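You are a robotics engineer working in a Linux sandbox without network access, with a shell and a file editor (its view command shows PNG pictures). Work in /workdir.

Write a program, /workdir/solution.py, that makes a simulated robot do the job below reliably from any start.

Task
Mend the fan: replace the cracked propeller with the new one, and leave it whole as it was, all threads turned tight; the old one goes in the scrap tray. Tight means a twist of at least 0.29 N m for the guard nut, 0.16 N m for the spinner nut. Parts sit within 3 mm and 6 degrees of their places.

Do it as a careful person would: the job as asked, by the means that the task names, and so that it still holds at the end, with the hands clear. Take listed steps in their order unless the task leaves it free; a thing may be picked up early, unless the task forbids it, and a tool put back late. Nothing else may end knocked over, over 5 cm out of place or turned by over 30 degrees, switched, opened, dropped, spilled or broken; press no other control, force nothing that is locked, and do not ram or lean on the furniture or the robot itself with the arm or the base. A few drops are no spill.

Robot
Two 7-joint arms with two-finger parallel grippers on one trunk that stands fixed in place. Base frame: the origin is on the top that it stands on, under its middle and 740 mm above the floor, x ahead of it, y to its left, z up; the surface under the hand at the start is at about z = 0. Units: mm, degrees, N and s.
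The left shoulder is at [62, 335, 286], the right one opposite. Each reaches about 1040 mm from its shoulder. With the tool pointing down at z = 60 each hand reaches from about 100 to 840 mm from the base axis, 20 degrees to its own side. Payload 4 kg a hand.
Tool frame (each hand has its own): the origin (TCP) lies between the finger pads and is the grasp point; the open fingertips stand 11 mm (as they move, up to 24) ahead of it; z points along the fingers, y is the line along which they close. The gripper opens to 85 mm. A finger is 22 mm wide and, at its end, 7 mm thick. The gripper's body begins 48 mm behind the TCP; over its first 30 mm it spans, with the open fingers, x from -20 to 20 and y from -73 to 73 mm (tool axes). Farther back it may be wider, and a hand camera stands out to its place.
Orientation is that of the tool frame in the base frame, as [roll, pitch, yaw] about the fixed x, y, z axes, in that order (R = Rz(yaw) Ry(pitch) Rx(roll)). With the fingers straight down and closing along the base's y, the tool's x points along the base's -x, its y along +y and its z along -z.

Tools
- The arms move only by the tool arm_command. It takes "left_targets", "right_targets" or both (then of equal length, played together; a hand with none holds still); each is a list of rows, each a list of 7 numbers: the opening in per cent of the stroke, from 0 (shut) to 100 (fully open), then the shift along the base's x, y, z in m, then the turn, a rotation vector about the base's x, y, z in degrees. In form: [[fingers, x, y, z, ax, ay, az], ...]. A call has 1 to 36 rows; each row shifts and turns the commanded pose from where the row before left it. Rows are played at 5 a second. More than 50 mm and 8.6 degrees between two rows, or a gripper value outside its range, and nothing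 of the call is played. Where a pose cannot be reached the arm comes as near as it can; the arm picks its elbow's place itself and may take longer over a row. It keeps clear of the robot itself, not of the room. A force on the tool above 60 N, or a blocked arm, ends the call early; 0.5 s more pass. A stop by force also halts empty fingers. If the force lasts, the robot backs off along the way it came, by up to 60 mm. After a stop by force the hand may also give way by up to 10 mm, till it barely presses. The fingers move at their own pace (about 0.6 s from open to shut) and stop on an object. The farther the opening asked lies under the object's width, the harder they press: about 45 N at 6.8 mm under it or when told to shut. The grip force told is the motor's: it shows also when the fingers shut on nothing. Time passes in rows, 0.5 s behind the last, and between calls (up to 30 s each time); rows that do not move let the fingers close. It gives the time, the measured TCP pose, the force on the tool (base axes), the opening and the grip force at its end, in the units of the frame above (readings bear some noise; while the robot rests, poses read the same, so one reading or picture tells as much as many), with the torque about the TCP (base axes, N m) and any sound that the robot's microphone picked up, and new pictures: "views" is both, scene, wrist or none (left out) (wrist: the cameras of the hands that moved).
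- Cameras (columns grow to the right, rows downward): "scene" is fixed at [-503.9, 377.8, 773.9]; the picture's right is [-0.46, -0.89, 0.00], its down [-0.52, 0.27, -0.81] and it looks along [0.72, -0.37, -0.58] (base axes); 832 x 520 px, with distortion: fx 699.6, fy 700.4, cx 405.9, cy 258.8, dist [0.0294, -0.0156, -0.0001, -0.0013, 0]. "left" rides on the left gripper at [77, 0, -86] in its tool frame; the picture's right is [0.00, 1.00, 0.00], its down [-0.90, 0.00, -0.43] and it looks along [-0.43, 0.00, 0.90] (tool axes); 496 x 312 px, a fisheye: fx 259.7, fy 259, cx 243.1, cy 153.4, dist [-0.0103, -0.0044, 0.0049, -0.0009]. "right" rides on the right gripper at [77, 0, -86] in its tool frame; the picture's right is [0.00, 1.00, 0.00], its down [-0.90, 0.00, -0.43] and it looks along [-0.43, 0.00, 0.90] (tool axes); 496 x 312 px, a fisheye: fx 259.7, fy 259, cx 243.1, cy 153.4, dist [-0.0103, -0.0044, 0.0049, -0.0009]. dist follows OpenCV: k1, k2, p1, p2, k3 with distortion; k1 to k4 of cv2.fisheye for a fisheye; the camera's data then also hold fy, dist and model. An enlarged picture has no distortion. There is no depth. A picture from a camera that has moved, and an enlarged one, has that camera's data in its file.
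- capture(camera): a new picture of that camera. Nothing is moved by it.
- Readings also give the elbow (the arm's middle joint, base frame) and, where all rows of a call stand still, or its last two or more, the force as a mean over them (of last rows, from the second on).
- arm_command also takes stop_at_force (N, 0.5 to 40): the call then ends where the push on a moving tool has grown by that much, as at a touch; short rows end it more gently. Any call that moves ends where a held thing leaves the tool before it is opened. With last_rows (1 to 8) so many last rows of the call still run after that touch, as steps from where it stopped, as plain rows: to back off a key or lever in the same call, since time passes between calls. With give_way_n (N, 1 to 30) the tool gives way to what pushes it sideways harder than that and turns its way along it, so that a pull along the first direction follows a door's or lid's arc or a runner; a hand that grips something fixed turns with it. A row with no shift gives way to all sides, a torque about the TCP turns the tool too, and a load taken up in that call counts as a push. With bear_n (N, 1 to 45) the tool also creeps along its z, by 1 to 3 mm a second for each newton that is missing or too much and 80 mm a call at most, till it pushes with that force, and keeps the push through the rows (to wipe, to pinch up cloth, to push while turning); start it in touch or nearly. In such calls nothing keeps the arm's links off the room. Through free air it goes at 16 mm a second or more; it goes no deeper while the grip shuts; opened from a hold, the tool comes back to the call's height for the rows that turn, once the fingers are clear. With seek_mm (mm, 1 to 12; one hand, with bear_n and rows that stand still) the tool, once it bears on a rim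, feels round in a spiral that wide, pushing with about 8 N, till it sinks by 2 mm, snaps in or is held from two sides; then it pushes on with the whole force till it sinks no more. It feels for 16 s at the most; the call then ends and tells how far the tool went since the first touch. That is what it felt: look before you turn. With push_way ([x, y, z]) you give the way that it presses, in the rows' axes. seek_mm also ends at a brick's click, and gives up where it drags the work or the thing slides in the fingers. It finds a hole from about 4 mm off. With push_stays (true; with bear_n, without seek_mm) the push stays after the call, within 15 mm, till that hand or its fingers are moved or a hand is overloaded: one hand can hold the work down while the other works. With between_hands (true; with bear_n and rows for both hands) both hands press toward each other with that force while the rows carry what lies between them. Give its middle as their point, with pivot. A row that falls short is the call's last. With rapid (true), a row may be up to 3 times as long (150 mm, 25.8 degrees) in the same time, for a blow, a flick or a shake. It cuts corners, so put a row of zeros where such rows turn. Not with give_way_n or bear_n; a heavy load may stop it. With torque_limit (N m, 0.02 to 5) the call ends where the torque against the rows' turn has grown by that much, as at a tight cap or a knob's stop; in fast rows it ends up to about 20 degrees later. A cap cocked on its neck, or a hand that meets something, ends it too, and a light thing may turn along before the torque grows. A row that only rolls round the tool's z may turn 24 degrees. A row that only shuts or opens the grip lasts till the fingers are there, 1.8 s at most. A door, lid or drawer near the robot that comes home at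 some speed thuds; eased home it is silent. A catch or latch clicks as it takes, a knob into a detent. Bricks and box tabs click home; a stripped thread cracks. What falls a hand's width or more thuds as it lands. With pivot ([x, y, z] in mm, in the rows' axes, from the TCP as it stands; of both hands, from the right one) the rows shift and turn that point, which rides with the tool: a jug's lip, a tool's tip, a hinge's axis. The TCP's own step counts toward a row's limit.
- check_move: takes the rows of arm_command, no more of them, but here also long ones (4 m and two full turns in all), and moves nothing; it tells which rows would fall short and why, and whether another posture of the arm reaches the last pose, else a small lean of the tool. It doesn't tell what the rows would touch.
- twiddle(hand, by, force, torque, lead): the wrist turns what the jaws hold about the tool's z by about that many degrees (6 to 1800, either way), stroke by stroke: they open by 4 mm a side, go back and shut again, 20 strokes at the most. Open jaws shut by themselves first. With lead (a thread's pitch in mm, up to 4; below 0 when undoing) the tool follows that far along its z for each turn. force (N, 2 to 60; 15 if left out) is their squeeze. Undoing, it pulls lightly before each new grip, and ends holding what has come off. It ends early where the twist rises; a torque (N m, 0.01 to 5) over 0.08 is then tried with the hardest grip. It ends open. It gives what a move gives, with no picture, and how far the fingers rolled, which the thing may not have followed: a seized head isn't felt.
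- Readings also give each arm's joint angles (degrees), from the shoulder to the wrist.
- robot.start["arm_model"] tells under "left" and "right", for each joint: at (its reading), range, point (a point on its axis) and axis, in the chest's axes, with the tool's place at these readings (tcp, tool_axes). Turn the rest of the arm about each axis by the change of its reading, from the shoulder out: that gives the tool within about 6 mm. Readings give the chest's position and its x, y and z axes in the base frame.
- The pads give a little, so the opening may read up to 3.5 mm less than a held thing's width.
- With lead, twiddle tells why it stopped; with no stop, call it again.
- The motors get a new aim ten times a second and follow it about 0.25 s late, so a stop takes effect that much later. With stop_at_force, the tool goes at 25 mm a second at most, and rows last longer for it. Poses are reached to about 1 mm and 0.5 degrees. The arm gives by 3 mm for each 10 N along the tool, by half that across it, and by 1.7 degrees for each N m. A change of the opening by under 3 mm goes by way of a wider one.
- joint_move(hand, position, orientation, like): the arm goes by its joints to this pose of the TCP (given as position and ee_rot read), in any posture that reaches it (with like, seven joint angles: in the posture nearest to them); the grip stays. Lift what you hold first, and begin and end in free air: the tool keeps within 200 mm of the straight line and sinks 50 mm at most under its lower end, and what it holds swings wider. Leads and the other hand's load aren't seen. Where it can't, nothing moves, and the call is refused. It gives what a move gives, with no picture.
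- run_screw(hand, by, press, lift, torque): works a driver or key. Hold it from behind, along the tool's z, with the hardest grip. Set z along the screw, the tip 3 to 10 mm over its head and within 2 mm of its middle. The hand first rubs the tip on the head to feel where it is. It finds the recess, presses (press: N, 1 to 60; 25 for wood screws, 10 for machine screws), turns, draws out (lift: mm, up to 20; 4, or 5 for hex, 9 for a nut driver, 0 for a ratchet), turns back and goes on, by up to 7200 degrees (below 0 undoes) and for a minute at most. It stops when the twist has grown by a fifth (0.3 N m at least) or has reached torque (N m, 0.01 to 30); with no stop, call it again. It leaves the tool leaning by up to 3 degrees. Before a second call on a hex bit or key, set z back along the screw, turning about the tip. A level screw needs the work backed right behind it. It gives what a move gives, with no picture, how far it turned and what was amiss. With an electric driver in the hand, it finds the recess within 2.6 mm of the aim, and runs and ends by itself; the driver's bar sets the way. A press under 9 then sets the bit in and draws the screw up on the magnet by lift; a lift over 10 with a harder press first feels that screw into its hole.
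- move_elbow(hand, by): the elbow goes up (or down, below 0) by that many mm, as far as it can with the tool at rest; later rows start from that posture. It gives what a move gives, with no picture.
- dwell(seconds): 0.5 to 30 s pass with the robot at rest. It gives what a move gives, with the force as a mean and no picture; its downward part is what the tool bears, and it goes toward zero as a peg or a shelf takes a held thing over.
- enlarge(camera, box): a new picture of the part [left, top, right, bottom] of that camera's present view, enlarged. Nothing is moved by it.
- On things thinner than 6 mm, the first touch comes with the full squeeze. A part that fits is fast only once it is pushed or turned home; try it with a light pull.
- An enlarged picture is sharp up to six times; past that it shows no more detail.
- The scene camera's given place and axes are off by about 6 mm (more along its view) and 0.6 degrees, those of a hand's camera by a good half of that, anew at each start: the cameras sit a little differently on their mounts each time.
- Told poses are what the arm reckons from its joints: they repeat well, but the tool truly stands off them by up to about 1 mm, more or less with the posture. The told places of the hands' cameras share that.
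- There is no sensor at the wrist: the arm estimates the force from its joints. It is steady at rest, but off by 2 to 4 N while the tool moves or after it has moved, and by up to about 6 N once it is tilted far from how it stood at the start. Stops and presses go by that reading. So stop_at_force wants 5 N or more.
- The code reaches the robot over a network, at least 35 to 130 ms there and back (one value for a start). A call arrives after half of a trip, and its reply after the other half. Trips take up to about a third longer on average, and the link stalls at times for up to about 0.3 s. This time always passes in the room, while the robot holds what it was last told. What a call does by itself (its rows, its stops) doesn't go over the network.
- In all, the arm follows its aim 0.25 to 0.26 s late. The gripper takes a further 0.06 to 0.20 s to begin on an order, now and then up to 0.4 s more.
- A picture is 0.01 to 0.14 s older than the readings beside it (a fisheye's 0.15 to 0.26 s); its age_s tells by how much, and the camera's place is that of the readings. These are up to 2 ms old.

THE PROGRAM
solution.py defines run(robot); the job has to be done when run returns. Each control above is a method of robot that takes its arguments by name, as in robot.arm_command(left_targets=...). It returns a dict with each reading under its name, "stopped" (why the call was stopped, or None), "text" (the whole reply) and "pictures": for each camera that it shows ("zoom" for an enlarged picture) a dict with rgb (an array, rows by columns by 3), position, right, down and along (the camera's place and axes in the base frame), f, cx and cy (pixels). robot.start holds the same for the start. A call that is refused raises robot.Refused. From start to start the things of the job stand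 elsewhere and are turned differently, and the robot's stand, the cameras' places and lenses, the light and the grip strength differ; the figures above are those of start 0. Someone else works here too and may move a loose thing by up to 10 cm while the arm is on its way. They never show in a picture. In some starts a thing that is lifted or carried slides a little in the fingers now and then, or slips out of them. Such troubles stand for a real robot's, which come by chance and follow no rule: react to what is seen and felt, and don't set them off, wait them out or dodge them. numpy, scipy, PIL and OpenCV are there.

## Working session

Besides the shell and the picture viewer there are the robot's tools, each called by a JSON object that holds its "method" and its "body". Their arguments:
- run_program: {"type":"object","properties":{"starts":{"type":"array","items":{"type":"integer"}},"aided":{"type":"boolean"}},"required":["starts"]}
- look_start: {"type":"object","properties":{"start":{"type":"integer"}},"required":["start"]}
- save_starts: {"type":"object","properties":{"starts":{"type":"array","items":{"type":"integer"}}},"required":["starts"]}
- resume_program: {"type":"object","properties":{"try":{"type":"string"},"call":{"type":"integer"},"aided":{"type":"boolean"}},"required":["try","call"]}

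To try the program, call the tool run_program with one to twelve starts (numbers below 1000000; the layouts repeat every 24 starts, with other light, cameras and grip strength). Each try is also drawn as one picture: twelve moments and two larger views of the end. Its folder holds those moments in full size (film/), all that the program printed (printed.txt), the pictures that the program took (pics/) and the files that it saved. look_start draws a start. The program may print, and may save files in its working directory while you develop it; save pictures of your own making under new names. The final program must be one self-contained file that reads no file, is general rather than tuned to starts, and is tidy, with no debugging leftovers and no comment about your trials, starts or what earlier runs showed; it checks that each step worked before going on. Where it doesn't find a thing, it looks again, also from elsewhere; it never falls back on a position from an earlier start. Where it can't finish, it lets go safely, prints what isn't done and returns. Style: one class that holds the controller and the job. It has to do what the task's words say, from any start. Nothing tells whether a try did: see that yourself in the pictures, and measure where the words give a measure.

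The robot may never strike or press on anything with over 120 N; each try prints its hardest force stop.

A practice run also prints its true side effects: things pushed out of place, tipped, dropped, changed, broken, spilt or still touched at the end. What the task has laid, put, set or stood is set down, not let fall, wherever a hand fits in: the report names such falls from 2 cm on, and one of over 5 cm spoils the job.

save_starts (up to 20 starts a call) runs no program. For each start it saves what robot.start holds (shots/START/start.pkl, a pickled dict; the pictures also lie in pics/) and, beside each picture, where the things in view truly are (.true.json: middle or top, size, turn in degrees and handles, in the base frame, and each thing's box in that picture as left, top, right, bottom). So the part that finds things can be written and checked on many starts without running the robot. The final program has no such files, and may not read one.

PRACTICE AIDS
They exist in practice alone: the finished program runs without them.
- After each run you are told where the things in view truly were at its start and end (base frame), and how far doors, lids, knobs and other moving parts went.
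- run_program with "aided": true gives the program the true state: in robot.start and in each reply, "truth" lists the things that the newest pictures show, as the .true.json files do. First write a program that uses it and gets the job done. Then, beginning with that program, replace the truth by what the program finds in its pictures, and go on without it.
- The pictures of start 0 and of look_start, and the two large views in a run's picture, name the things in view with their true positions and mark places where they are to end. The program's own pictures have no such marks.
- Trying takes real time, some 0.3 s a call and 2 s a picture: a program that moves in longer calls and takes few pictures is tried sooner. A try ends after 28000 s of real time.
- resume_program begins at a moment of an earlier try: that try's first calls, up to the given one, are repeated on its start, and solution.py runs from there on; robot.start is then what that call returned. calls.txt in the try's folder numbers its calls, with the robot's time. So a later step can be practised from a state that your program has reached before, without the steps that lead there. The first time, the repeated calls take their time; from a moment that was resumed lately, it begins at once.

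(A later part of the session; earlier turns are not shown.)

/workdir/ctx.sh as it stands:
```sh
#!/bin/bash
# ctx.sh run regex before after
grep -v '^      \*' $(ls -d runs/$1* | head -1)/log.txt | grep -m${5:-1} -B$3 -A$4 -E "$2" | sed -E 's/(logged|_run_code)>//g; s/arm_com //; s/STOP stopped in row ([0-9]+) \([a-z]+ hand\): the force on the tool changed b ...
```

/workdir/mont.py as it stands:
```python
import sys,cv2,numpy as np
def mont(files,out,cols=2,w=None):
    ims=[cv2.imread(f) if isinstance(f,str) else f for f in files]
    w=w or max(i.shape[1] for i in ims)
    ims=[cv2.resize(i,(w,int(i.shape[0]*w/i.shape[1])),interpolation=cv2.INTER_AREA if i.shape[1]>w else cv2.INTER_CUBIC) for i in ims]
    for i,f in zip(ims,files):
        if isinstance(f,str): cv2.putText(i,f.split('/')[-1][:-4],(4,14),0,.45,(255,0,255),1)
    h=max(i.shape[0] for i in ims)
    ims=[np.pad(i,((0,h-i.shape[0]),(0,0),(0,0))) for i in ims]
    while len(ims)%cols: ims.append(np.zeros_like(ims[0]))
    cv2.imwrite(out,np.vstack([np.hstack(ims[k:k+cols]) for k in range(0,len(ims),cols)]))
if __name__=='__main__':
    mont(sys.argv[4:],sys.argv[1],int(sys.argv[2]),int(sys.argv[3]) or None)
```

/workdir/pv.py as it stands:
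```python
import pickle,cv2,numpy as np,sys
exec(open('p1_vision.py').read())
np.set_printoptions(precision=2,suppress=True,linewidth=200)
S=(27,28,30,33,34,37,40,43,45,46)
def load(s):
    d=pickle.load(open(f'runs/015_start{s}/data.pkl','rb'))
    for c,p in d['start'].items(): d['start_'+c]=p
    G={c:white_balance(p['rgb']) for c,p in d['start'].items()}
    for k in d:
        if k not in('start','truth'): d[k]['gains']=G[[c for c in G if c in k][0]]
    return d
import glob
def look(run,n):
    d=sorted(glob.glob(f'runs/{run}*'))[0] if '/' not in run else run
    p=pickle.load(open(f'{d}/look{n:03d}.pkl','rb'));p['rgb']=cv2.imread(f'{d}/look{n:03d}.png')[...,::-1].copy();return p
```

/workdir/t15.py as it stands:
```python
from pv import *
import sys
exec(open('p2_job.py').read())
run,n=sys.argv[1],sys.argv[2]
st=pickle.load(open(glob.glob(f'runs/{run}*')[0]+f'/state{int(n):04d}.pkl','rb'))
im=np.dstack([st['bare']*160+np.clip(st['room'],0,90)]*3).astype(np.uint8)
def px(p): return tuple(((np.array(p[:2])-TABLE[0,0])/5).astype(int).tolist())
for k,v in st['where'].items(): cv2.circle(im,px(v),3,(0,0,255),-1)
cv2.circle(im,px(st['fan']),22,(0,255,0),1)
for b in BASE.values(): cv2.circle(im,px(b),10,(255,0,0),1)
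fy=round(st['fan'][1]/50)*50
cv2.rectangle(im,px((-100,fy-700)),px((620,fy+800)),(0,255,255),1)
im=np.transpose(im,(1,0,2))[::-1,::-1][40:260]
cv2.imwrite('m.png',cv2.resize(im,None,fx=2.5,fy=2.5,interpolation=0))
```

{"method": "run_program", "body": {"starts": [10,13,4,7,21,6,22,16], "aided": true}}

```text
start 10: the program ran to its end; ended at 2504 s after 1302 calls; force stops 0; side effects: none; picture: runs/029_start10/film.png
truly, at the start (base frame, mm): lower wire guard middle [160.0, 150.0, 90.0], turned -90.0 degrees; new propeller middle [54.0, -158.0, 13.0], turned 100.0 degrees; domed wire guard middle [160.0, 150.0, 137.0], turned -90.0 degrees; guard nut middle [160.0, 150.0, 79.0], turned -90.0 degrees; spinner nut middle [160.0, 150.0, 135.0], turned -90.0 degrees; rim pin middle [232.0, 78.0, 111.0], turned -90.0 degrees; rim pin middle [232.0, 222.0, 111.0], turned -90.0 degrees; rim pin middle [88.0, 222.0, 111.0], turned -90.0 degrees; rim pin middle [88.0, 78.0, 111.0], turned -90.0 degrees; cracked propeller middle [157.0, 145.0, 107.0], turned -90.0 degrees; scrap top [281.0, -162.0, 4.0], turned -78.0 degrees; leaflet middle [417.0, 476.0, 133.0], turned -81.0 degrees
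truly, at the end (base frame, mm): lower wire guard middle [160.0, 150.0, 90.0], turned -90.0 degrees; new propeller middle [154.0, 152.0, 107.0], turned -172.0 degrees; domed wire guard middle [160.0, 150.0, 137.0], turned -90.0 degrees; guard nut middle [160.0, 150.0, 79.0], turned -106.0 degrees; spinner nut middle [160.0, 150.0, 135.0], turned 130.0 degrees; rim pin middle [232.0, 78.0, 111.0], turned -90.0 degrees; rim pin middle [232.0, 222.0, 111.0], turned -90.0 degrees; rim pin middle [88.0, 222.0, 111.0], turned -90.0 degrees; rim pin middle [255.0, 720.0, 14.0], turned -176.0 degrees; cracked propeller middle [276.0, -165.0, 17.0], turned -131.0 degrees; scrap top [281.0, -162.0, 4.0], turned -78.0 degrees; leaflet middle [417.0, 476.0, 133.0], turned -81.0 degrees
put the spinner nut on: the spinner nut slipped from the fingers
put the spinner nut on: the spinner nut slipped from the fingers
recover the spinner nut: the spinner nut is not in sight
put the pin 4 on: the pin 4 does not stand where it did
recover the pin 4: the pin 4 is not in sight
recover the pin 4: the pin 4 is not in sight
recover the pin 4: the pin 4 is not in sight
recover the pin 4: the pin 4 is not in sight
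Not done: recover the pin 4 and what follows. Not on the fan: pin 4.
calls 1302 pics 243 t 2503.9 dev drops 2

start 13: the program ran to its end; ended at 1450 s after 636 calls; force stops 0; side effects: none; picture: runs/029_start13/film.png
truly, at the start (base frame, mm): lower wire guard middle [160.0, -150.0, 90.0], turned -90.0 degrees; new propeller middle [-12.0, -175.0, 13.0], turned -122.0 degrees; domed wire guard middle [160.0, -150.0, 137.0], turned -90.0 degrees; guard nut middle [160.0, -150.0, 79.0], turned -90.0 degrees; spinner nut middle [160.0, -150.0, 135.0], turned -90.0 degrees; rim pin middle [232.0, -222.0, 111.0], turned -90.0 degrees; rim pin middle [232.0, -78.0, 111.0], turned -90.0 degrees; rim pin middle [88.0, -78.0, 111.0], turned -90.0 degrees; rim pin middle [88.0, -222.0, 111.0], turned -90.0 degrees; cracked propeller middle [157.0, -155.0, 107.0], turned -90.0 degrees; scrap top [238.0, -338.0, 4.0], turned -82.0 degrees; leaflet middle [455.0, 185.0, 133.0], turned -101.0 degrees
truly, at the end (base frame, mm): lower wire guard middle [160.0, -150.0, 90.0], turned -90.0 degrees; new propeller middle [164.0, -154.0, 107.0], turned -17.0 degrees; thrust washer middle [356.0, -106.0, 3.0], turned -68.0 degrees; domed wire guard middle [485.0, -190.0, 33.0], turned -147.0 degrees; guard nut middle [160.0, -150.0, 79.0], turned -100.0 degrees; spinner nut middle [188.0, -176.0, 84.0], turned -97.0 degrees; rim pin middle [346.0, -155.0, 14.0], turned -44.0 degrees; rim pin middle [236.0, 89.0, 14.0], turned -98.0 degrees; rim pin middle [215.0, 26.0, 14.0], turned 12.0 degrees; rim pin middle [146.0, 36.0, 14.0], turned -88.0 degrees; cracked propeller middle [233.0, -338.0, 17.0], turned -154.0 degrees; scrap top [238.0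, -338.0, 4.0], turned -82.0 degrees; leaflet middle [455.0, 185.0, 133.0], turned -101.0 degrees; scrap tray middle [238.0, -338.0, 15.0], turned -82.0 degrees
take the spinner nut off: the spinner nut slipped from the fingers
recover the spinner nut: the spinner nut is not in sight
recover the spinner nut: there is no place for the spinner nut
set the spinner nut down: the spinner nut slipped from the fingers
recover the spinner nut: there is no place for the spinner nut
put the spinner nut on: the spinner nut slipped from the fingers
recover the spinner nut: the spinner nut is not in sight
take the new propeller off: there is no place for the new propeller
set the new propeller down: there is no place for the new propeller
set the new propeller down: there is no place for the new propeller
set the new propeller down: there is no place for the new propeller
set the new propeller down: there is no place for the new propeller
set the new propeller down: there is no place for the new propeller
set the new propeller down: there is no place for the new propeller
set the new propeller down: there is no place for the new propeller
set the new propeller down: there is no place for the new propeller
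let go: there is no place for the new propeller
Not done: set the new propeller down and what follows. Not on the fan: new propeller, washer, spinner nut, dome, pin 1, pin 2, pin 3, pin 4.
calls 636 pics 104 t 1449.8 dev drops 3

start 4: the program ran to its end; ended at 1445 s after 589 calls; force stops 0; side effects: none; picture: runs/029_start4/film.png
truly, at the start (base frame, mm): lower wire guard middle [160.0, 50.0, 90.0], turned -90.0 degrees; new propeller middle [50.0, -190.0, 13.0], turned 102.0 degrees; domed wire guard middle [160.0, 50.0, 137.0], turned -90.0 degrees; guard nut middle [160.0, 50.0, 79.0], turned -90.0 degrees; spinner nut middle [160.0, 50.0, 135.0], turned -90.0 degrees; rim pin middle [232.0, -22.0, 111.0], turned -90.0 degrees; rim pin middle [232.0, 122.0, 111.0], turned -90.0 degrees; rim pin middle [88.0, 122.0, 111.0], turned -90.0 degrees; rim pin middle [88.0, -22.0, 111.0], turned -90.0 degrees; cracked propeller middle [157.0, 45.0, 107.0], turned -90.0 degrees; scrap top [287.0, -172.0, 4.0], turned -61.0 degrees; leaflet middle [492.0, 298.0, 133.0], turned -92.0 degrees; scrap tray middle [287.0, -172.0, 15.0], turned -61.0 degrees
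truly, at the end (base frame, mm): lower wire guard middle [160.0, 50.0, 90.0], turned -90.0 degrees; new propeller middle [155.0, 47.0, 107.0], turned -118.0 degrees; domed wire guard middle [160.0, 50.0, 137.0], turned -90.0 degrees; guard nut middle [160.0, 50.0, 79.0], turned -104.0 degrees; spinner nut middle [160.0, 50.0, 135.0], turned 101.0 degrees; rim pin middle [232.0, -22.0, 111.0], turned -90.0 degrees; rim pin middle [232.0, 122.0, 111.0], turned -60.0 degrees; rim pin middle [88.0, 122.0, 111.0], turned -90.0 degrees; rim pin middle [88.0, -22.0, 111.0], turned -90.0 degrees; cracked propeller middle [281.0, -175.0, 17.0], turned -124.0 degrees; scrap top [287.0, -172.0, 4.0], turned -61.0 degrees; leaflet middle [492.0, 298.0, 133.0], turned -92.0 degrees
take the spinner nut off: the spinner nut slipped from the fingers
recover the spinner nut: the spinner nut is not in sight
recover the spinner nut: the fingers did not shut on the spinner nut
The fan is mended.
calls 589 pics 86 t 1445.1 dev drops 1

start 7: the program ran to its end; ended at 1321 s after 578 calls; force stops 1, the hardest at 96 N; side effects: none; picture: runs/029_start7/film.png
truly, at the start (base frame, mm): lower wire guard middle [160.0, -150.0, 90.0], turned -90.0 degrees; new propeller middle [45.0, -524.0, 13.0], turned 136.0 degrees; thrust washer middle [160.0, -150.0, 123.0], turned -90.0 degrees; domed wire guard middle [160.0, -150.0, 137.0], turned -90.0 degrees; guard nut middle [160.0, -150.0, 79.0], turned -90.0 degrees; spinner nut middle [160.0, -150.0, 135.0], turned -90.0 degrees; rim pin middle [232.0, -222.0, 111.0], turned -90.0 degrees; rim pin middle [232.0, -78.0, 111.0], turned -90.0 degrees; rim pin middle [88.0, -78.0, 111.0], turned -90.0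 degrees; rim pin middle [88.0, -222.0, 111.0], turned -90.0 degrees; cracked propeller middle [157.0, -155.0, 107.0], turned -90.0 degrees; scrap top [261.0, -354.0, 4.0], turned -93.0 degrees; leaflet middle [472.0, 61.0, 133.0], turned -78.0 degrees; scrap tray middle [261.0, -354.0, 15.0], turned -93.0 degrees
truly, at the end (base frame, mm): lower wire guard middle [160.0, -150.0, 90.0], turned -90.0 degrees; new propeller middle [45.0, -524.0, 13.0], turned 136.0 degrees; thrust washer middle [365.0, -201.0, 3.0], turned -102.0 degrees; domed wire guard middle [199.0, 172.0, 33.0], turned -77.0 degrees; guard nut middle [160.0, -150.0, 79.0], turned -90.0 degrees; spinner nut middle [351.0, 477.0, 9.0], turned -133.0 degrees; rim pin middle [332.0, -171.0, 14.0], turned -91.0 degrees; rim pin middle [275.0, -10.0, 14.0], turned -12.0 degrees; rim pin middle [216.0, 26.0, 14.0], turned 12.0 degrees; rim pin middle [146.0, 31.0, 14.0], turned -89.0 degrees; cracked propeller middle [257.0, -355.0, 17.0], turned -159.0 degrees; scrap top [261.0, -354.0, 4.0], turned -93.0 degrees; scrap tray middle [261.0, -354.0, 15.0], turned -93.0 degrees
take the spinner nut off: the spinner nut slipped from the fingers
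recover the spinner nut: the spinner nut is not in sight
recover the spinner nut: the spinner nut is not in sight
recover the spinner nut: the spinner nut is not in sight
recover the spinner nut: the spinner nut is not in sight
Not done: recover the spinner nut and what follows. Not on the fan: new propeller, washer, spinner nut, dome, pin 1, pin 2, pin 3, pin 4.
calls 578 pics 127 t 1320.5 dev drops 1

start 21: the program ran to its end; ended at 325 s after 208 calls; force stops 0; side effects: none; picture: runs/029_start21/film.png
truly, at the start (base frame, mm): lower wire guard middle [190.0, -100.0, 90.0], turned 90.0 degrees; new propeller middle [367.0, -159.0, 13.0], turned -75.0 degrees; domed wire guard middle [190.0, -100.0, 137.0], turned 90.0 degrees; guard nut middle [190.0, -100.0, 79.0], turned 90.0 degrees; spinner nut middle [190.0, -100.0, 135.0], turned 90.0 degrees; rim pin middle [118.0, -28.0, 111.0], turned 90.0 degrees; rim pin middle [118.0, -172.0, 111.0], turned 90.0 degrees; rim pin middle [262.0, -172.0, 111.0], turned 90.0 degrees; rim pin middle [262.0, -28.0, 111.0], turned 90.0 degrees; cracked propeller middle [193.0, -95.0, 107.0], turned 90.0 degrees; scrap top [197.0, 125.0, 4.0], turned 67.0 degrees; scrap tray middle [197.0, 125.0, 15.0], turned 67.0 degrees
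truly, at the end (base frame, mm): lower wire guard middle [190.0, -100.0, 90.0], turned 90.0 degrees; new propeller middle [386.0, -163.0, 13.0], turned -69.0 degrees; domed wire guard middle [222.0, -530.0, 33.0], turned -22.0 degrees; guard nut middle [190.0, -100.0, 79.0], turned 90.0 degrees; spinner nut middle [190.0, -100.0, 135.0], turned 90.0 degrees; rim pin middle [309.0, -251.0, 8.0], turned 94.0 degrees; rim pin middle [245.0, -275.0, 14.0], turned -28.0 degrees; rim pin middle [215.0, -179.0, 14.0], turned -34.0 degrees; rim pin middle [366.0, -39.0, 14.0], turned 129.0 degrees; cracked propeller middle [193.0, -95.0, 107.0], turned 90.0 degrees; scrap top [197.0, 125.0, 4.0], turned 67.0 degrees
take the dome off: the dome slipped from the fingers
put the dome on: the dome slipped from the fingers
put the dome on: the dome slipped from the fingers
put the dome on: the dome slipped from the fingers
The fan is mended.
calls 208 pics 40 t 324.7 dev drops 4

start 6: the program ran to its end; ended at 906 s after 459 calls; force stops 0; side effects: fa pin2 on the floor; fa front was dropped, not set down; picture: runs/029_start6/film.png
truly, at the start (base frame, mm): lower wire guard middle [160.0, -150.0, 90.0], turned -90.0 degrees; new propeller middle [51.0, -520.0, 13.0], turned 23.0 degrees; domed wire guard middle [160.0, -150.0, 137.0], turned -90.0 degrees; guard nut middle [160.0, -150.0, 79.0], turned -90.0 degrees; spinner nut middle [160.0, -150.0, 135.0], turned -90.0 degrees; rim pin middle [232.0, -222.0, 111.0], turned -90.0 degrees; rim pin middle [232.0, -78.0, 111.0], turned -90.0 degrees; rim pin middle [88.0, -78.0, 111.0], turned -90.0 degrees; rim pin middle [88.0, -222.0, 111.0], turned -90.0 degrees; cracked propeller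 middle [157.0, -155.0, 107.0], turned -90.0 degrees; scrap top [345.0, -422.0, 4.0], turned -63.0 degrees; leaflet middle [428.0, -18.0, 133.0], turned -102.0 degrees; scrap tray middle [345.0, -422.0, 15.0], turned -63.0 degrees
truly, at the end (base frame, mm): lower wire guard middle [160.0, -150.0, 90.0], turned -90.0 degrees; new propeller middle [51.0, -520.0, 13.0], turned 23.0 degrees; domed wire guard middle [236.0, 213.0, 33.0], turned 134.0 degrees; guard nut middle [160.0, -150.0, 79.0], turned -90.0 degrees; spinner nut middle [160.0, -150.0, 135.0], turned -90.0 degrees; rim pin middle [336.0, 75.0, 6.0], turned -138.0 degrees; rim pin middle [265.0, 27.0, 8.0], turned -172.0 degrees; rim pin middle [583.0, 875.0, -732.0], turned 178.0 degrees; rim pin middle [321.0, 264.0, 8.0], turned 99.0 degrees; cracked propeller middle [156.0, -154.0, 107.0], turned -105.0 degrees; scrap top [345.0, -422.0, 4.0], turned -63.0 degrees; scrap tray middle [345.0, -422.0, 15.0], turned -63.0 degrees
take the dome off: the dome slipped from the fingers
take the dome off: the dome slipped from the fingers
put the dome on: the dome slipped from the fingers
put the dome on: the dome slipped from the fingers
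recover the dome: the dome is not in sight
recover the dome: the dome is not in sight
recover the dome: the dome is not in sight
recover the dome: the fingers did not shut on the dome
recover the dome: the dome is not in sight
Not done: recover the dome and what follows. Not on the fan: new propeller, dome, pin 1, pin 2, pin 3, pin 4.
calls 459 pics 128 t 906.2 dev drops 4

start 22: the program ran to its end; ended at 1068 s after 469 calls; force stops 0; side effects: none; picture: runs/029_start22/film.png
truly, at the start (base frame, mm): lower wire guard middle [160.0, 150.0, 90.0], turned -90.0 degrees; new propeller middle [83.0, -177.0, 13.0], turned 106.0 degrees; thrust washer middle [160.0, 150.0, 123.0], turned -90.0 degrees; domed wire guard middle [160.0, 150.0, 137.0], turned -90.0 degrees; guard nut middle [160.0, 150.0, 79.0], turned -90.0 degrees; spinner nut middle [160.0, 150.0, 135.0], turned -90.0 degrees; rim pin middle [232.0, 78.0, 111.0], turned -90.0 degrees; rim pin middle [232.0, 222.0, 111.0], turned -90.0 degrees; rim pin middle [88.0, 222.0, 111.0], turned -90.0 degrees; rim pin middle [88.0, 78.0, 111.0], turned -90.0 degrees; cracked propeller middle [157.0, 145.0, 107.0], turned -90.0 degrees; scrap top [313.0, -155.0, 4.0], turned -105.0 degrees; leaflet middle [393.0, 247.0, 133.0], turned -82.0 degrees; scrap tray middle [313.0, -155.0, 15.0], turned -105.0 degrees
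truly, at the end (base frame, mm): lower wire guard middle [160.0, 150.0, 90.0], turned -90.0 degrees; new propeller middle [83.0, -177.0, 13.0], turned 106.0 degrees; thrust washer middle [476.0, -69.0, 3.0], turned 154.0 degrees; domed wire guard middle [175.0, 570.0, 33.0], turned 35.0 degrees; guard nut middle [160.0, 150.0, 79.0], turned -90.0 degrees; spinner nut middle [185.0, 771.0, 9.0], turned -28.0 degrees; rim pin middle [510.0, -96.0, 14.0], turned 58.0 degrees; rim pin middle [392.0, -355.0, 14.0], turned 176.0 degrees; rim pin middle [327.0, -360.0, 14.0], turned -66.0 degrees; rim pin middle [521.0, -163.0, 14.0], turned -55.0 degrees; cracked propeller middle [310.0, -159.0, 17.0], turned -109.0 degrees; scrap top [313.0, -155.0, 4.0], turned -105.0 degrees; leaflet middle [393.0, 247.0, 133.0], turned -82.0 degrees
put the spinner nut on: the spinner nut slipped from the fingers
recover the spinner nut: the spinner nut is not in sight
recover the spinner nut: there is no place for the spinner nut
set the spinner nut down: the spinner nut slipped from the fingers
recover the spinner nut: the spinner nut is not in sight
recover the spinner nut: the spinner nut is not in sight
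recover the spinner nut: the spinner nut is not in sight
Not done: recover the spinner nut and what follows. Not on the fan: new propeller, washer, spinner nut, dome, pin 1, pin 2, pin 3, pin 4.
calls 469 pics 103 t 1067.7 dev drops 2

start 16: the program ran to its end; ended at 353 s after 217 calls; force stops 0; side effects: fa front was dropped, not set down; picture: runs/029_start16/film.png
truly, at the start (base frame, mm): lower wire guard middle [160.0, 150.0, 90.0], turned -90.0 degrees; new propeller middle [-9.0, -162.0, 13.0], turned -137.0 degrees; domed wire guard middle [160.0, 150.0, 137.0], turned -90.0 degrees; guard nut middle [160.0, 150.0, 79.0], turned -90.0 degrees; spinner nut middle [160.0, 150.0, 135.0], turned -90.0 degrees; rim pin middle [232.0, 78.0, 111.0], turned -90.0 degrees; rim pin middle [232.0, 222.0, 111.0], turned -90.0 degrees; rim pin middle [88.0, 222.0, 111.0], turned -90.0 degrees; rim pin middle [88.0, 78.0, 111.0], turned -90.0 degrees; cracked propeller middle [157.0, 145.0, 107.0], turned -90.0 degrees; scrap top [217.0, -98.0, 4.0], turned -95.0 degrees; leaflet middle [454.0, 375.0, 133.0], turned -103.0 degrees; scrap tray middle [217.0, -98.0, 15.0], turned -95.0 degrees
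truly, at the end (base frame, mm): lower wire guard middle [160.0, 150.0, 90.0], turned -90.0 degrees; new propeller middle [-9.0, -162.0, 13.0], turned -137.0 degrees; domed wire guard middle [239.0, 363.0, 33.0], turned 27.0 degrees; guard nut middle [160.0, 150.0, 79.0], turned -90.0 degrees; spinner nut middle [160.0, 150.0, 135.0], turned -90.0 degrees; rim pin middle [416.0, -33.0, 14.0], turned -170.0 degrees; rim pin middle [462.0, 26.0, 14.0], turned -108.0 degrees; rim pin middle [391.0, 31.0, 14.0], turned -88.0 degrees; rim pin middle [336.0, 70.0, 14.0], turned 176.0 degrees; cracked propeller middle [160.0, 144.0, 107.0], turned -61.0 degrees; scrap top [217.0, -98.0, 4.0], turned -95.0 degrees; leaflet middle [475.0, 372.0, 133.0], turned -102.0 degrees
take the dome off: the dome slipped from the fingers
put the dome on: the dome does not stand where it did
put the dome on: the dome slipped from the fingers
put the dome on: the dome slipped from the fingers
put the dome on: the dome slipped from the fingers
The fan is mended.
calls 217 pics 44 t 353.2 dev drops 4
```

```bash
cd /workdir; grep "passed its limit" runs/029*/log.txt | cut -c1-330; ./ctx.sh 029_start7 'passed its limit' 8 4 | cut -c1-240; ./sm.sh 029_start7 125 600 | cut -c1-160 | head -50
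```

```text
runs/029_start7/log.txt:239 t=637.8 arm_com l recover>look_down>look_out>fly  p [446.6, 336.7, 224.3] r [172.2, -12.2, 18.4] F [0.5, 2.0, 1.1] w 85.2 q [24, 8, 33, 118, -14, 43, 0] STOP stopped in row 6 (left hand): the force on the tool passed its limit at 96 N (the readings are from after the stop); the commanded pose is now t
   put spinner nut [520.2  329.65] bias None astray {'spinner nut'}
===== recover the spinner nut wall 14840 t 627.2 call 233
234 t=629.5 l rise>move  p [519.1,329.7,323.4] r [-180.0,0.0,104.9] F [0.2,1.8,0.4] w 85.2  
235 t=633.4 l look_out>fly  p [519.5,330.1,330.3] r [179.7,-6.1,0.1] F [0.4,1.4,-0.7] w 85.2  
236 enlarge left look>look pic 35
237 t=635.8 l look_out>fly  p [409.9,329.6,329.4] r [179.7,-6.2,45.2] F [0.7,-0.1,-0.9] w 85.2  
238 enlarge left look>look pic 36
   located spinner nut ('left',array([519.82,330.99, 19.35]))
239 t=637.8 l look_out>fly  p [446.6,336.7,224.3] r [172.2,-12.2,18.4] F [0.5,2.0,1.1] w 85.2 STOP stopped in row 6 (left hand): the force on the tool passed its limit at 96 N (the readings are from after the stop); the commanded 
240 enlarge left look>look pic 37
241 t=644.6 l rise>move  p [446.7,336.4,321.3] r [174.1,-12.3,18.3] F [-0.1,0.5,0.1] w 57.1  
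242 t=648.0 l recover>fetch>fly  p [519.6,330.8,86.6] r [-178.4,-0.1,105.1] F [0.6,0.1,0.8] w 57.1  
243 t=649.1 l fly>move  p [519.0,330.2,80.2] r [-178.4,-0.1,105.0] F [2.2,1.2,0.5] w 57.1  
##### dev drop of spinner nut row 23
!!!!! the spinner nut slipped from the fingers
== recover the spinner nut call 138
   located spinner nut ('left', ([247.57,  20.24,  12.09])) | true ['[249, 19, 9] -41 t180']
    152 l fetch>grip  p [249.0, 21.0, 23.8] r [180.0, -0.1, -43.6] w 29.5 q [60, 36, 2, 123, -4, 21, -11]  
   put spinner nut [320.23 385.37] bias None astray {'spinner nut'}
== recover the spinner nut call 161
   located spinner nut ('left', ([324.14, 385.34,  17.46])) | true ['[249, 19, 9] -41 t180']
    175 l fetch>grip  p [325.0, 385.5, 23.8] r [-179.8, -0.1, 12.0] w 29.5 q [0, 32, 16, 140, -43, 12, 44]  
   put spinner nut [445.45 370.29] bias None astray {'spinner nut'}
== recover the spinner nut call 183
   located spinner nut ('left', ([443.77, 370.61,  11.83])) | true ['[444, 370, 9] -6 t180']
    202 l fetch>grip  p [445.9, 368.4, 23.8] r [179.9, -0.2, 5.9] w 28.8 q [8, 38, 20, 118, -28, 27, 27]  
   put spinner nut [389.73 435.43] bias None astray {'spinner nut'}
== recover the spinner nut call 210
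   located spinner nut ('left', ([386.15, 435.92,  11.84])) | true ['[444, 370, 9] -6 t180']
    225 l fetch>grip  p [387.5, 436.6, 23.9] r [-179.9, -0.1, -42.0] w 28.8 q [-11, 35, 10, 126, -17, 20, 77]  
   put spinner nut [520.2  329.65] bias None astray {'spinner nut'}
== recover the spinner nut call 233
   located spinner nut ('left', ([519.82, 330.99,  19.35])) | true ['[520, 332, 9] 120 t180']
    249 l fetch>grip  p [521.5, 331.7, 23.8] r [179.8, 0.1, 105.5] w 28.8 q [23, 47, 36, 104, -40, 42, -70]  
   put spinner nut [505.87 395.58] bias None astray {'spinner nut'}
== recover the spinner nut call 258
   located spinner nut ('left', ([505.12, 393.92,  13.06])) | true ['[520, 332, 9] 120 t180']
    273 l fetch>grip  p [504.8, 393.8, 24.0] r [-180.0, 0.0, -81.8] w 28.3 q [-11, 42, -4, 106, 5, 32, 86]  
   put spinner nut [454.78 429.81] bias None astray {'spinner nut'}
== recover the spinner nut call 281
   located spinner nut ('left', ([453.92, 430.31,  15.21])) | true ['[520, 332, 9] 120 t180']
    295 l fetch>grip  p [457.4, 427.0, 26.0] r [-179.8, 19.7, -75.7] w 28.3 q [9, 42, 12, 112, 21, 33, 58]  
   put spinner nut [380.13 339.76] bias None astray {'spinner nut'}
== recover the spinner nut call 304
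   located spinner nut ('left', ([382.4 , 340.09,  14.5 ])) | true ['[383, 340, 9] 35 t180']
    319 l fetch>grip  p [382.2, 341.3, 23.7] r [-179.9, 0.0, 31.7] w 29.5 q [7, 34, 12, 130, -23, 18, -7]  
   put spinner nut [440.59 310.44] bias None astray {'spinner nut'}
== recover the spinner nut call 327
   located spinner nut ('left', ([440.38, 311.08,  14.75])) | true ['[441, 311, 9] 60 t180']
    342 l fetch>grip  p [440.0, 313.8, 25.8] r [180.0, 20.2, 101.9] w 29.5 q [3, 41, 24, 122, -63, 40, -29]  
   put spinner nut [295.94 459.7 ] bias None astray {'spinner nut'}
== recover the spinner nut call 351
   located spinner nut ('left', ([298.22, 455.76,  17.08])) | true ['[298, 457, 9] -88 t180']
    364 l fetch>grip  p [303.4, 454.0, 25.9] r [-179.9, 19.8, -32.1] w 29.3 q [5, 39, 22, 128, 1, 29, 46]  
   put spinner nut [350.38 479.29] bias None astray {'spinner nut'}
== recover the spinner nut call 372
   located spinner nut None | true ['[351, 477, 9] -133 t180']
!!!!! the spinner nut is not in sight
== take the washer off call 412
   put washer [ 364.9  -201.31] bias [ 1.31 -1.54 -0.  ] astray {'spinner nut'}
== take the old propeller off call 430
   put old propeller [ 262.13 -355.67] bias [ 0.39 -0.67 -0.05] astray {'spinner nut'}
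== recover the spinner nut call 451
```

```bash
cd /workdir && ./sm.sh 029_start10 125 1400 | cut -c1-150 | grep -v "^== recover" | head -120
```

```text
   put spinner nut [400.1   20.36] bias [ 0.4  -0.71 -0.  ] astray set()
== put the spinner nut on call 138
##### dev drop of spinner nut row 2
!!!!! the spinner nut slipped from the fingers
   located spinner nut ('right', ([264.58, 115.83,  17.88])) | true ['[262, 117, 9] 65 t0']
    168 l fetch>grip  p [265.3, 110.8, 25.6] r [-179.9, 35.1, -46.8] w 28.7 q [42, 51, -8, 100, 6, 65, -6]  
   put spinner nut [480.07  14.97] bias None astray {'spinner nut'}
   located spinner nut ('left', ([477.18,  11.29,   9.58])) | true ['[480, 11, 9] 15 t0']
== put the spinner nut on call 185
##### dev drop of spinner nut row 9
!!!!! the spinner nut slipped from the fingers
   located spinner nut None | true ['[185, 112, 85] -88 t168']
!!!!! the spinner nut is not in sight
== take the washer off call 235
   put washer [395.09  20.12] bias [ 1.19 -0.58 -0.  ] astray {'spinner nut'}
== take the old propeller off call 250
   put old propeller [ 281.32 -163.1 ] bias [ 1.47 -0.81 -0.  ] astray {'spinner nut'}
   located spinner nut ('right', ([185.02, 112.74,  88.96])) | true ['[185, 112, 85] -88 t168']
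    285 l fetch>grip  p [186.6, 113.3, 101.8] r [-179.4, -0.4, -59.9] w 28.7 q [28, 20, -39, 138, 27, 29, -29]  
   put spinner nut [490.01 119.36] bias None astray {'spinner nut'}
   located spinner nut ('left', ([488.93, 118.86,  17.35])) | true ['[491, 119, 9] -78 t180']
    308 l fetch>grip  p [483.4, 114.9, 23.4] r [179.9, -50.3, 34.1] w 28.7 q [73, 57, 23, 113, 65, 34, -155]  
   put spinner nut [515.69  24.33] bias None astray {'spinner nut'}
   located spinner nut ('left', ([511.55,  23.58,  19.33])) | true ['[514, 24, 14] 131 t87']
    334 l fetch>grip  p [512.4, 22.1, 23.9] r [-179.9, 0.1, -140.0] w 28.4 q [10, 61, -48, 83, 50, 58, 71]  
   put spinner nut [540.16 -35.18] bias None astray {'spinner nut'}
   located spinner nut ('right', ([531.38, -42.19,  10.77])) | true ['[531, -43, 9] 150 t0']
== scrap the old propeller call 351
== tighten the guard nut call 356
== put the new propeller on call 364
== put the washer on call 383
== put the spinner nut on call 399
== put the dome on call 428
== put the pin 1 on call 446
== put the pin 2 on call 463
== put the pin 3 on call 481
== put the pin 4 on call 498
!!!!! the pin 4 does not stand where it did
   located pin 4 ('right', ([321.8 ,  11.54,   7.1 ])) | true ['[321, 12, 14] 99 t180']
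    519 l fetch>grip  p [321.9, 11.4, 24.5] r [-179.9, 0.1, -50.5] w 16.0 q [35, 42, -22, 112, 28, 31, -26]  
   put pin 4 [374.9  110.31] bias None astray {'pin 4'}
   located pin 4 ('left', ([371.88, 111.7 ,   9.01])) | true ['[374, 111, 14] 115 t180']
    541 l fetch>grip  p [372.1, 111.4, 24.4] r [-180.0, -0.1, -35.1] w 16.0 q [19, 40, -22, 119, 31, 27, -30]  
   put pin 4 [415.83  24.44] bias None astray {'pin 4'}
   located pin 4 ('left', ([414.57,  23.3 ,   8.63])) | true ['[417, 23, 14] 110 t180']
    568 l fetch>grip  p [415.3, 22.3, 24.4] r [-179.9, 0.1, -41.0] w 16.0 q [26, 46, -23, 101, 27, 39, -23]  
   put pin 4 [495.95 -79.91] bias None astray {'pin 4'}
   located pin 4 ('right', ([495.85, -81.2 ,   4.98])) | true ['[495, -81, 14] 77 t180']
    593 r fetch>grip  p [495.2, -81.2, 24.0] r [-179.8, 0.2, 74.9] w 16.0 q [26, 46, -6, 94, 7, 40, 40]  
   put pin 4 [ 515.32 -164.68] bias [-0.48 -0.57 -0.  ] astray {'pin 4'}
   located pin 4 ('right', ([ 515.42, -164.66,    6.15])) | true ['[516, -164, 14] 83 t180']
    619 r fetch>grip  p [516.0, -165.2, 24.1] r [179.9, 0.3, 80.0] w 16.0 q [15, 45, -7, 98, 8, 37, 53]  
   put pin 4 [ 366.21 -399.66] bias [-0.48 -0.57 -0.  ] astray {'pin 4'}
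   located pin 4 ('right', ([ 366.68, -400.59,    6.17])) | true ['[367, -400, 14] -25 t180']
    643 r fetch>grip  p [365.4, -400.9, 24.2] r [-180.0, -0.2, -28.2] w 16.0 q [-11, 33, 3, 132, -6, 15, -8]  
   put pin 4 [ 390.66 -334.89] bias [-0.48 -0.57 -0.  ] astray {'pin 4'}
   located pin 4 ('right', ([ 389.85, -335.93,    7.64])) | true ['[390, -335, 14] -117 t180']
    668 r fetch>grip  p [389.8, -335.1, 24.4] r [-179.9, 0.3, -120.9] w 16.0 q [10, 34, 15, 129, -27, 19, -92]  
   put pin 4 [ 326.03 -350.25] bias [-0.48 -0.57 -0.  ] astray {'pin 4'}
   located pin 4 ('right', ([ 325.1 , -351.57,    2.13])) | true ['[326, -350, 14] 0 t180']
    693 r fetch>grip  p [324.6, -351.0, 24.4] r [180.0, 0.0, -4.4] w 16.0 q [-9, 32, -6, 140, 19, 9, -19]  
   put pin 4 [ 429.78 -429.71] bias [-0.48 -0.57 -0.  ] astray {'pin 4'}
   located pin 4 ('right', ([ 427.84, -429.33,    5.9 ])) | true ['[429, -429, 14] 109 t180']
    718 r fetch>grip  p [428.8, -428.6, 24.3] r [-180.0, 0.0, 105.1] w 16.0 q [-28, 39, -18, 118, 27, 27, 95]  
   put pin 4 [ 315.11 -415.15] bias [-0.48 -0.57 -0.  ] astray {'pin 4'}
   located pin 4 ('right', ([ 313.99, -415.44,    1.42])) | true ['[315, -415, 14] -14 t180']
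    741 r fetch>grip  p [314.1, -415.2, 24.4] r [179.8, 0.2, -19.0] w 16.0 q [-17, 32, 2, 140, -7, 9, 7]  
   put pin 4 [ 350.51 -320.03] bias [-0.48 -0.57 -0.  ] astray {'pin 4'}
   located pin 4 ('right', ([ 350.05, -321.37,    5.83])) | true ['[351, -320, 14] -69 t180']
    766 r fetch>grip  p [351.0, -321.0, 24.3] r [-179.9, 0.1, -73.4] w 16.0 q [6, 32, 7, 136, -17, 12, -57]  
   put pin 4 [ 465.42 -194.59] bias [-0.48 -0.57 -0.  ] astray {'pin 4'}
   located pin 4 ('right', ([ 464.99, -195.53,    6.43])) | true ['[465, -195, 14] 54 t180']
    794 r fetch>grip  p [465.4, -190.9, 26.3] r [-180.0, 20.1, 78.4] w 16.0 q [23, 48, -11, 97, 29, 54, 26]  
   put pin 4 [ 464.68 -135.07] bias [-0.48 -0.57 -0.  ] astray {'pin 4'}
   located pin 4 ('right', ([ 466.05, -133.93,    6.23])) | true ['[466, -133, 14] 48 t180']
    818 r fetch>grip  p [465.7, -133.8, 24.0] r [-179.9, -0.1, 25.5] w 16.0 q [25, 42, 0, 106, 0, 32, 0]  
   put pin 4 [435.24 -44.89] bias [-0.48 -0.57 -0.  ] astray {'pin 4'}
   located pin 4 ('right', ([436.25, -44.75,   7.61])) | true ['[435, -45, 14] 55 t180']
    843 r fetch>grip  p [435.3, -45.5, 24.2] r [179.9, 0.0, 37.2] w 15.6 q [35, 44, -3, 101, 4, 35, -4]  
   put pin 4 [484.66 -24.31] bias [-0.48 -0.57 -0.  ] astray {'pin 4'}
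   located pin 4 ('right', ([484.87, -24.9 ,   6.82])) | true ['[485, -24, 14] 67 t180']
    868 r fetch>grip  p [484.4, -24.3, 24.0] r [179.9, 0.1, 51.0] w 15.6 q [32, 48, -7, 90, 8, 42, 9]  
   put pin 4 [459.24  65.49] bias [-0.48 -0.57 -0.  ] astray {'pin 4'}
   located pin 4 ('left', ([457.9 ,  66.05,   7.66])) | true ['[459, 66, 14] 60 t180']
    891 l fetch>grip  p [456.2, 64.9, 24.4] r [179.8, 0.2, -34.1] w 16.0 q [18, 47, -24, 99, 28, 40, -23]  
   put pin 4 [430.5  149.42] bias None astray {'pin 4'}
   located pin 4 ('left', ([429.31, 149.42,   6.07])) | true ['[432, 148, 14] 53 t180']
    914 l fetch>grip  p [431.0, 148.1, 24.5] r [-180.0, 0.0, -41.4] w 16.0 q [14, 41, -17, 112, 23, 30, -6]  
   put pin 4 [329.86 170.12] bias None astray {'pin 4'}
   located pin 4 ('left', ([326.87, 172.28,   5.05])) | true ['[330, 170, 14] 64 t180']
    937 l fetch>grip  p [332.4, 166.7, 26.4] r [-179.9, 20.2, -45.5] w 15.6 q [16, 46, -28, 111, 28, 52, -16]  
   put pin 4 [150.16 579.98] bias None astray {'pin 4'}
   located pin 4 ('left', ([149.98, 582.34,   6.98])) | true ['[151, 583, 14] 179 t180']
    960 l fetch>grip  p [150.7, 582.9, 24.6] r [180.0, 0.0, 70.6] w 15.6 q [-69, 31, 3, 140, -9, 9, 9]  
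   put pin 4 [115.81 699.9 ] bias None astray {'pin 4'}
   located pin 4 ('left', ([114.7 , 699.44,   7.78])) | true ['[116, 700, 14] 145 t180']
    982 l fetch>grip  p [115.6, 699.4, 24.5] r [180.0, 0.2, 81.2] w 16.0 q [-80, 37, 2, 120, -3, 23, 3]  
   put pin 4 [205.61 730.66] bias None astray {'pin 4'}
   located pin 4 ('left', ([203.64, 730.79,   9.12])) | true ['[204, 731, 14] -136 t180']
    1006 l fetch>grip  p [202.9, 730.0, 24.5] r [180.0, -0.1, 160.1] w 16.0 q [-59, 41, 17, 111, -22, 31, -70]  
   put pin 4 [179.56 654.93] bias None astray {'pin 4'}
   located pin 4 ('left', ([178.69, 654.09,   5.78])) | true ['[179, 653, 14] 133 t180']
    1029 l fetch>grip  p [178.6, 654.6, 24.5] r [180.0, 0.1, 69.7] w 16.0 q [-72, 35, -3, 125, 5, 20, -5]  
   put pin 4 [210.31 595.3 ] bias None astray {'pin 4'}
   located pin 4 ('left', ([208.89, 594.87,  10.59])) | true ['[211, 595, 14] -145 t180']
    1051 l fetch>grip  p [204.8, 597.0, 26.6] r [-179.9, 20.1, 135.8] w 15.6 q [-60, 40, 26, 126, -51, 44, -7]  
   put pin 4 [115.3  635.22] bias None astray {'pin 4'}
   located pin 4 ('left', ([115.45, 636.3 ,  12.36])) | true ['[116, 636, 14] 126 t180']
    1073 l fetch>grip  p [114.7, 634.3, 24.5] r [-180.0, 0.0, 79.5] w 15.6 q [-74, 33, 8, 132, -17, 15, 17]  
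   put pin 4 [164.48 699.94] bias None astray {'pin 4'}
   located pin 4 ('left', ([164.21, 700.1 ,   6.94])) | true ['[166, 700, 14] 75 t180']
    1095 l fetch>grip  p [165.7, 701.4, 24.7] r [-179.9, 0.1, 29.2] w 15.6 q [-74, 37, 1, 118, -1, 24, 46]  
   put pin 4 [255.49 720.2 ] bias None astray {'pin 4'}
   located pin 4 None | true ['[255, 720, 14] -176 t180']
!!!!! the pin 4 is not in sight
   located pin 4 None | true ['[255, 720, 14] -176 t180']
!!!!! the pin 4 is not in sight
   located pin 4 None | true ['[255, 720, 14] -176 t180']
!!!!! the pin 4 is not in sight
   located pin 4 None | true ['[255, 720, 14] -176 t180']
```

```bash
cd /workdir && python3 t15.py 029_start7 233; cp m.png m2.png; python3 mont.py m.png 2 700 m2.png runs/029_start7/look001.png runs/029_start7/look002.png runs/029_start7/look037.png
```

```text
(no output)
```

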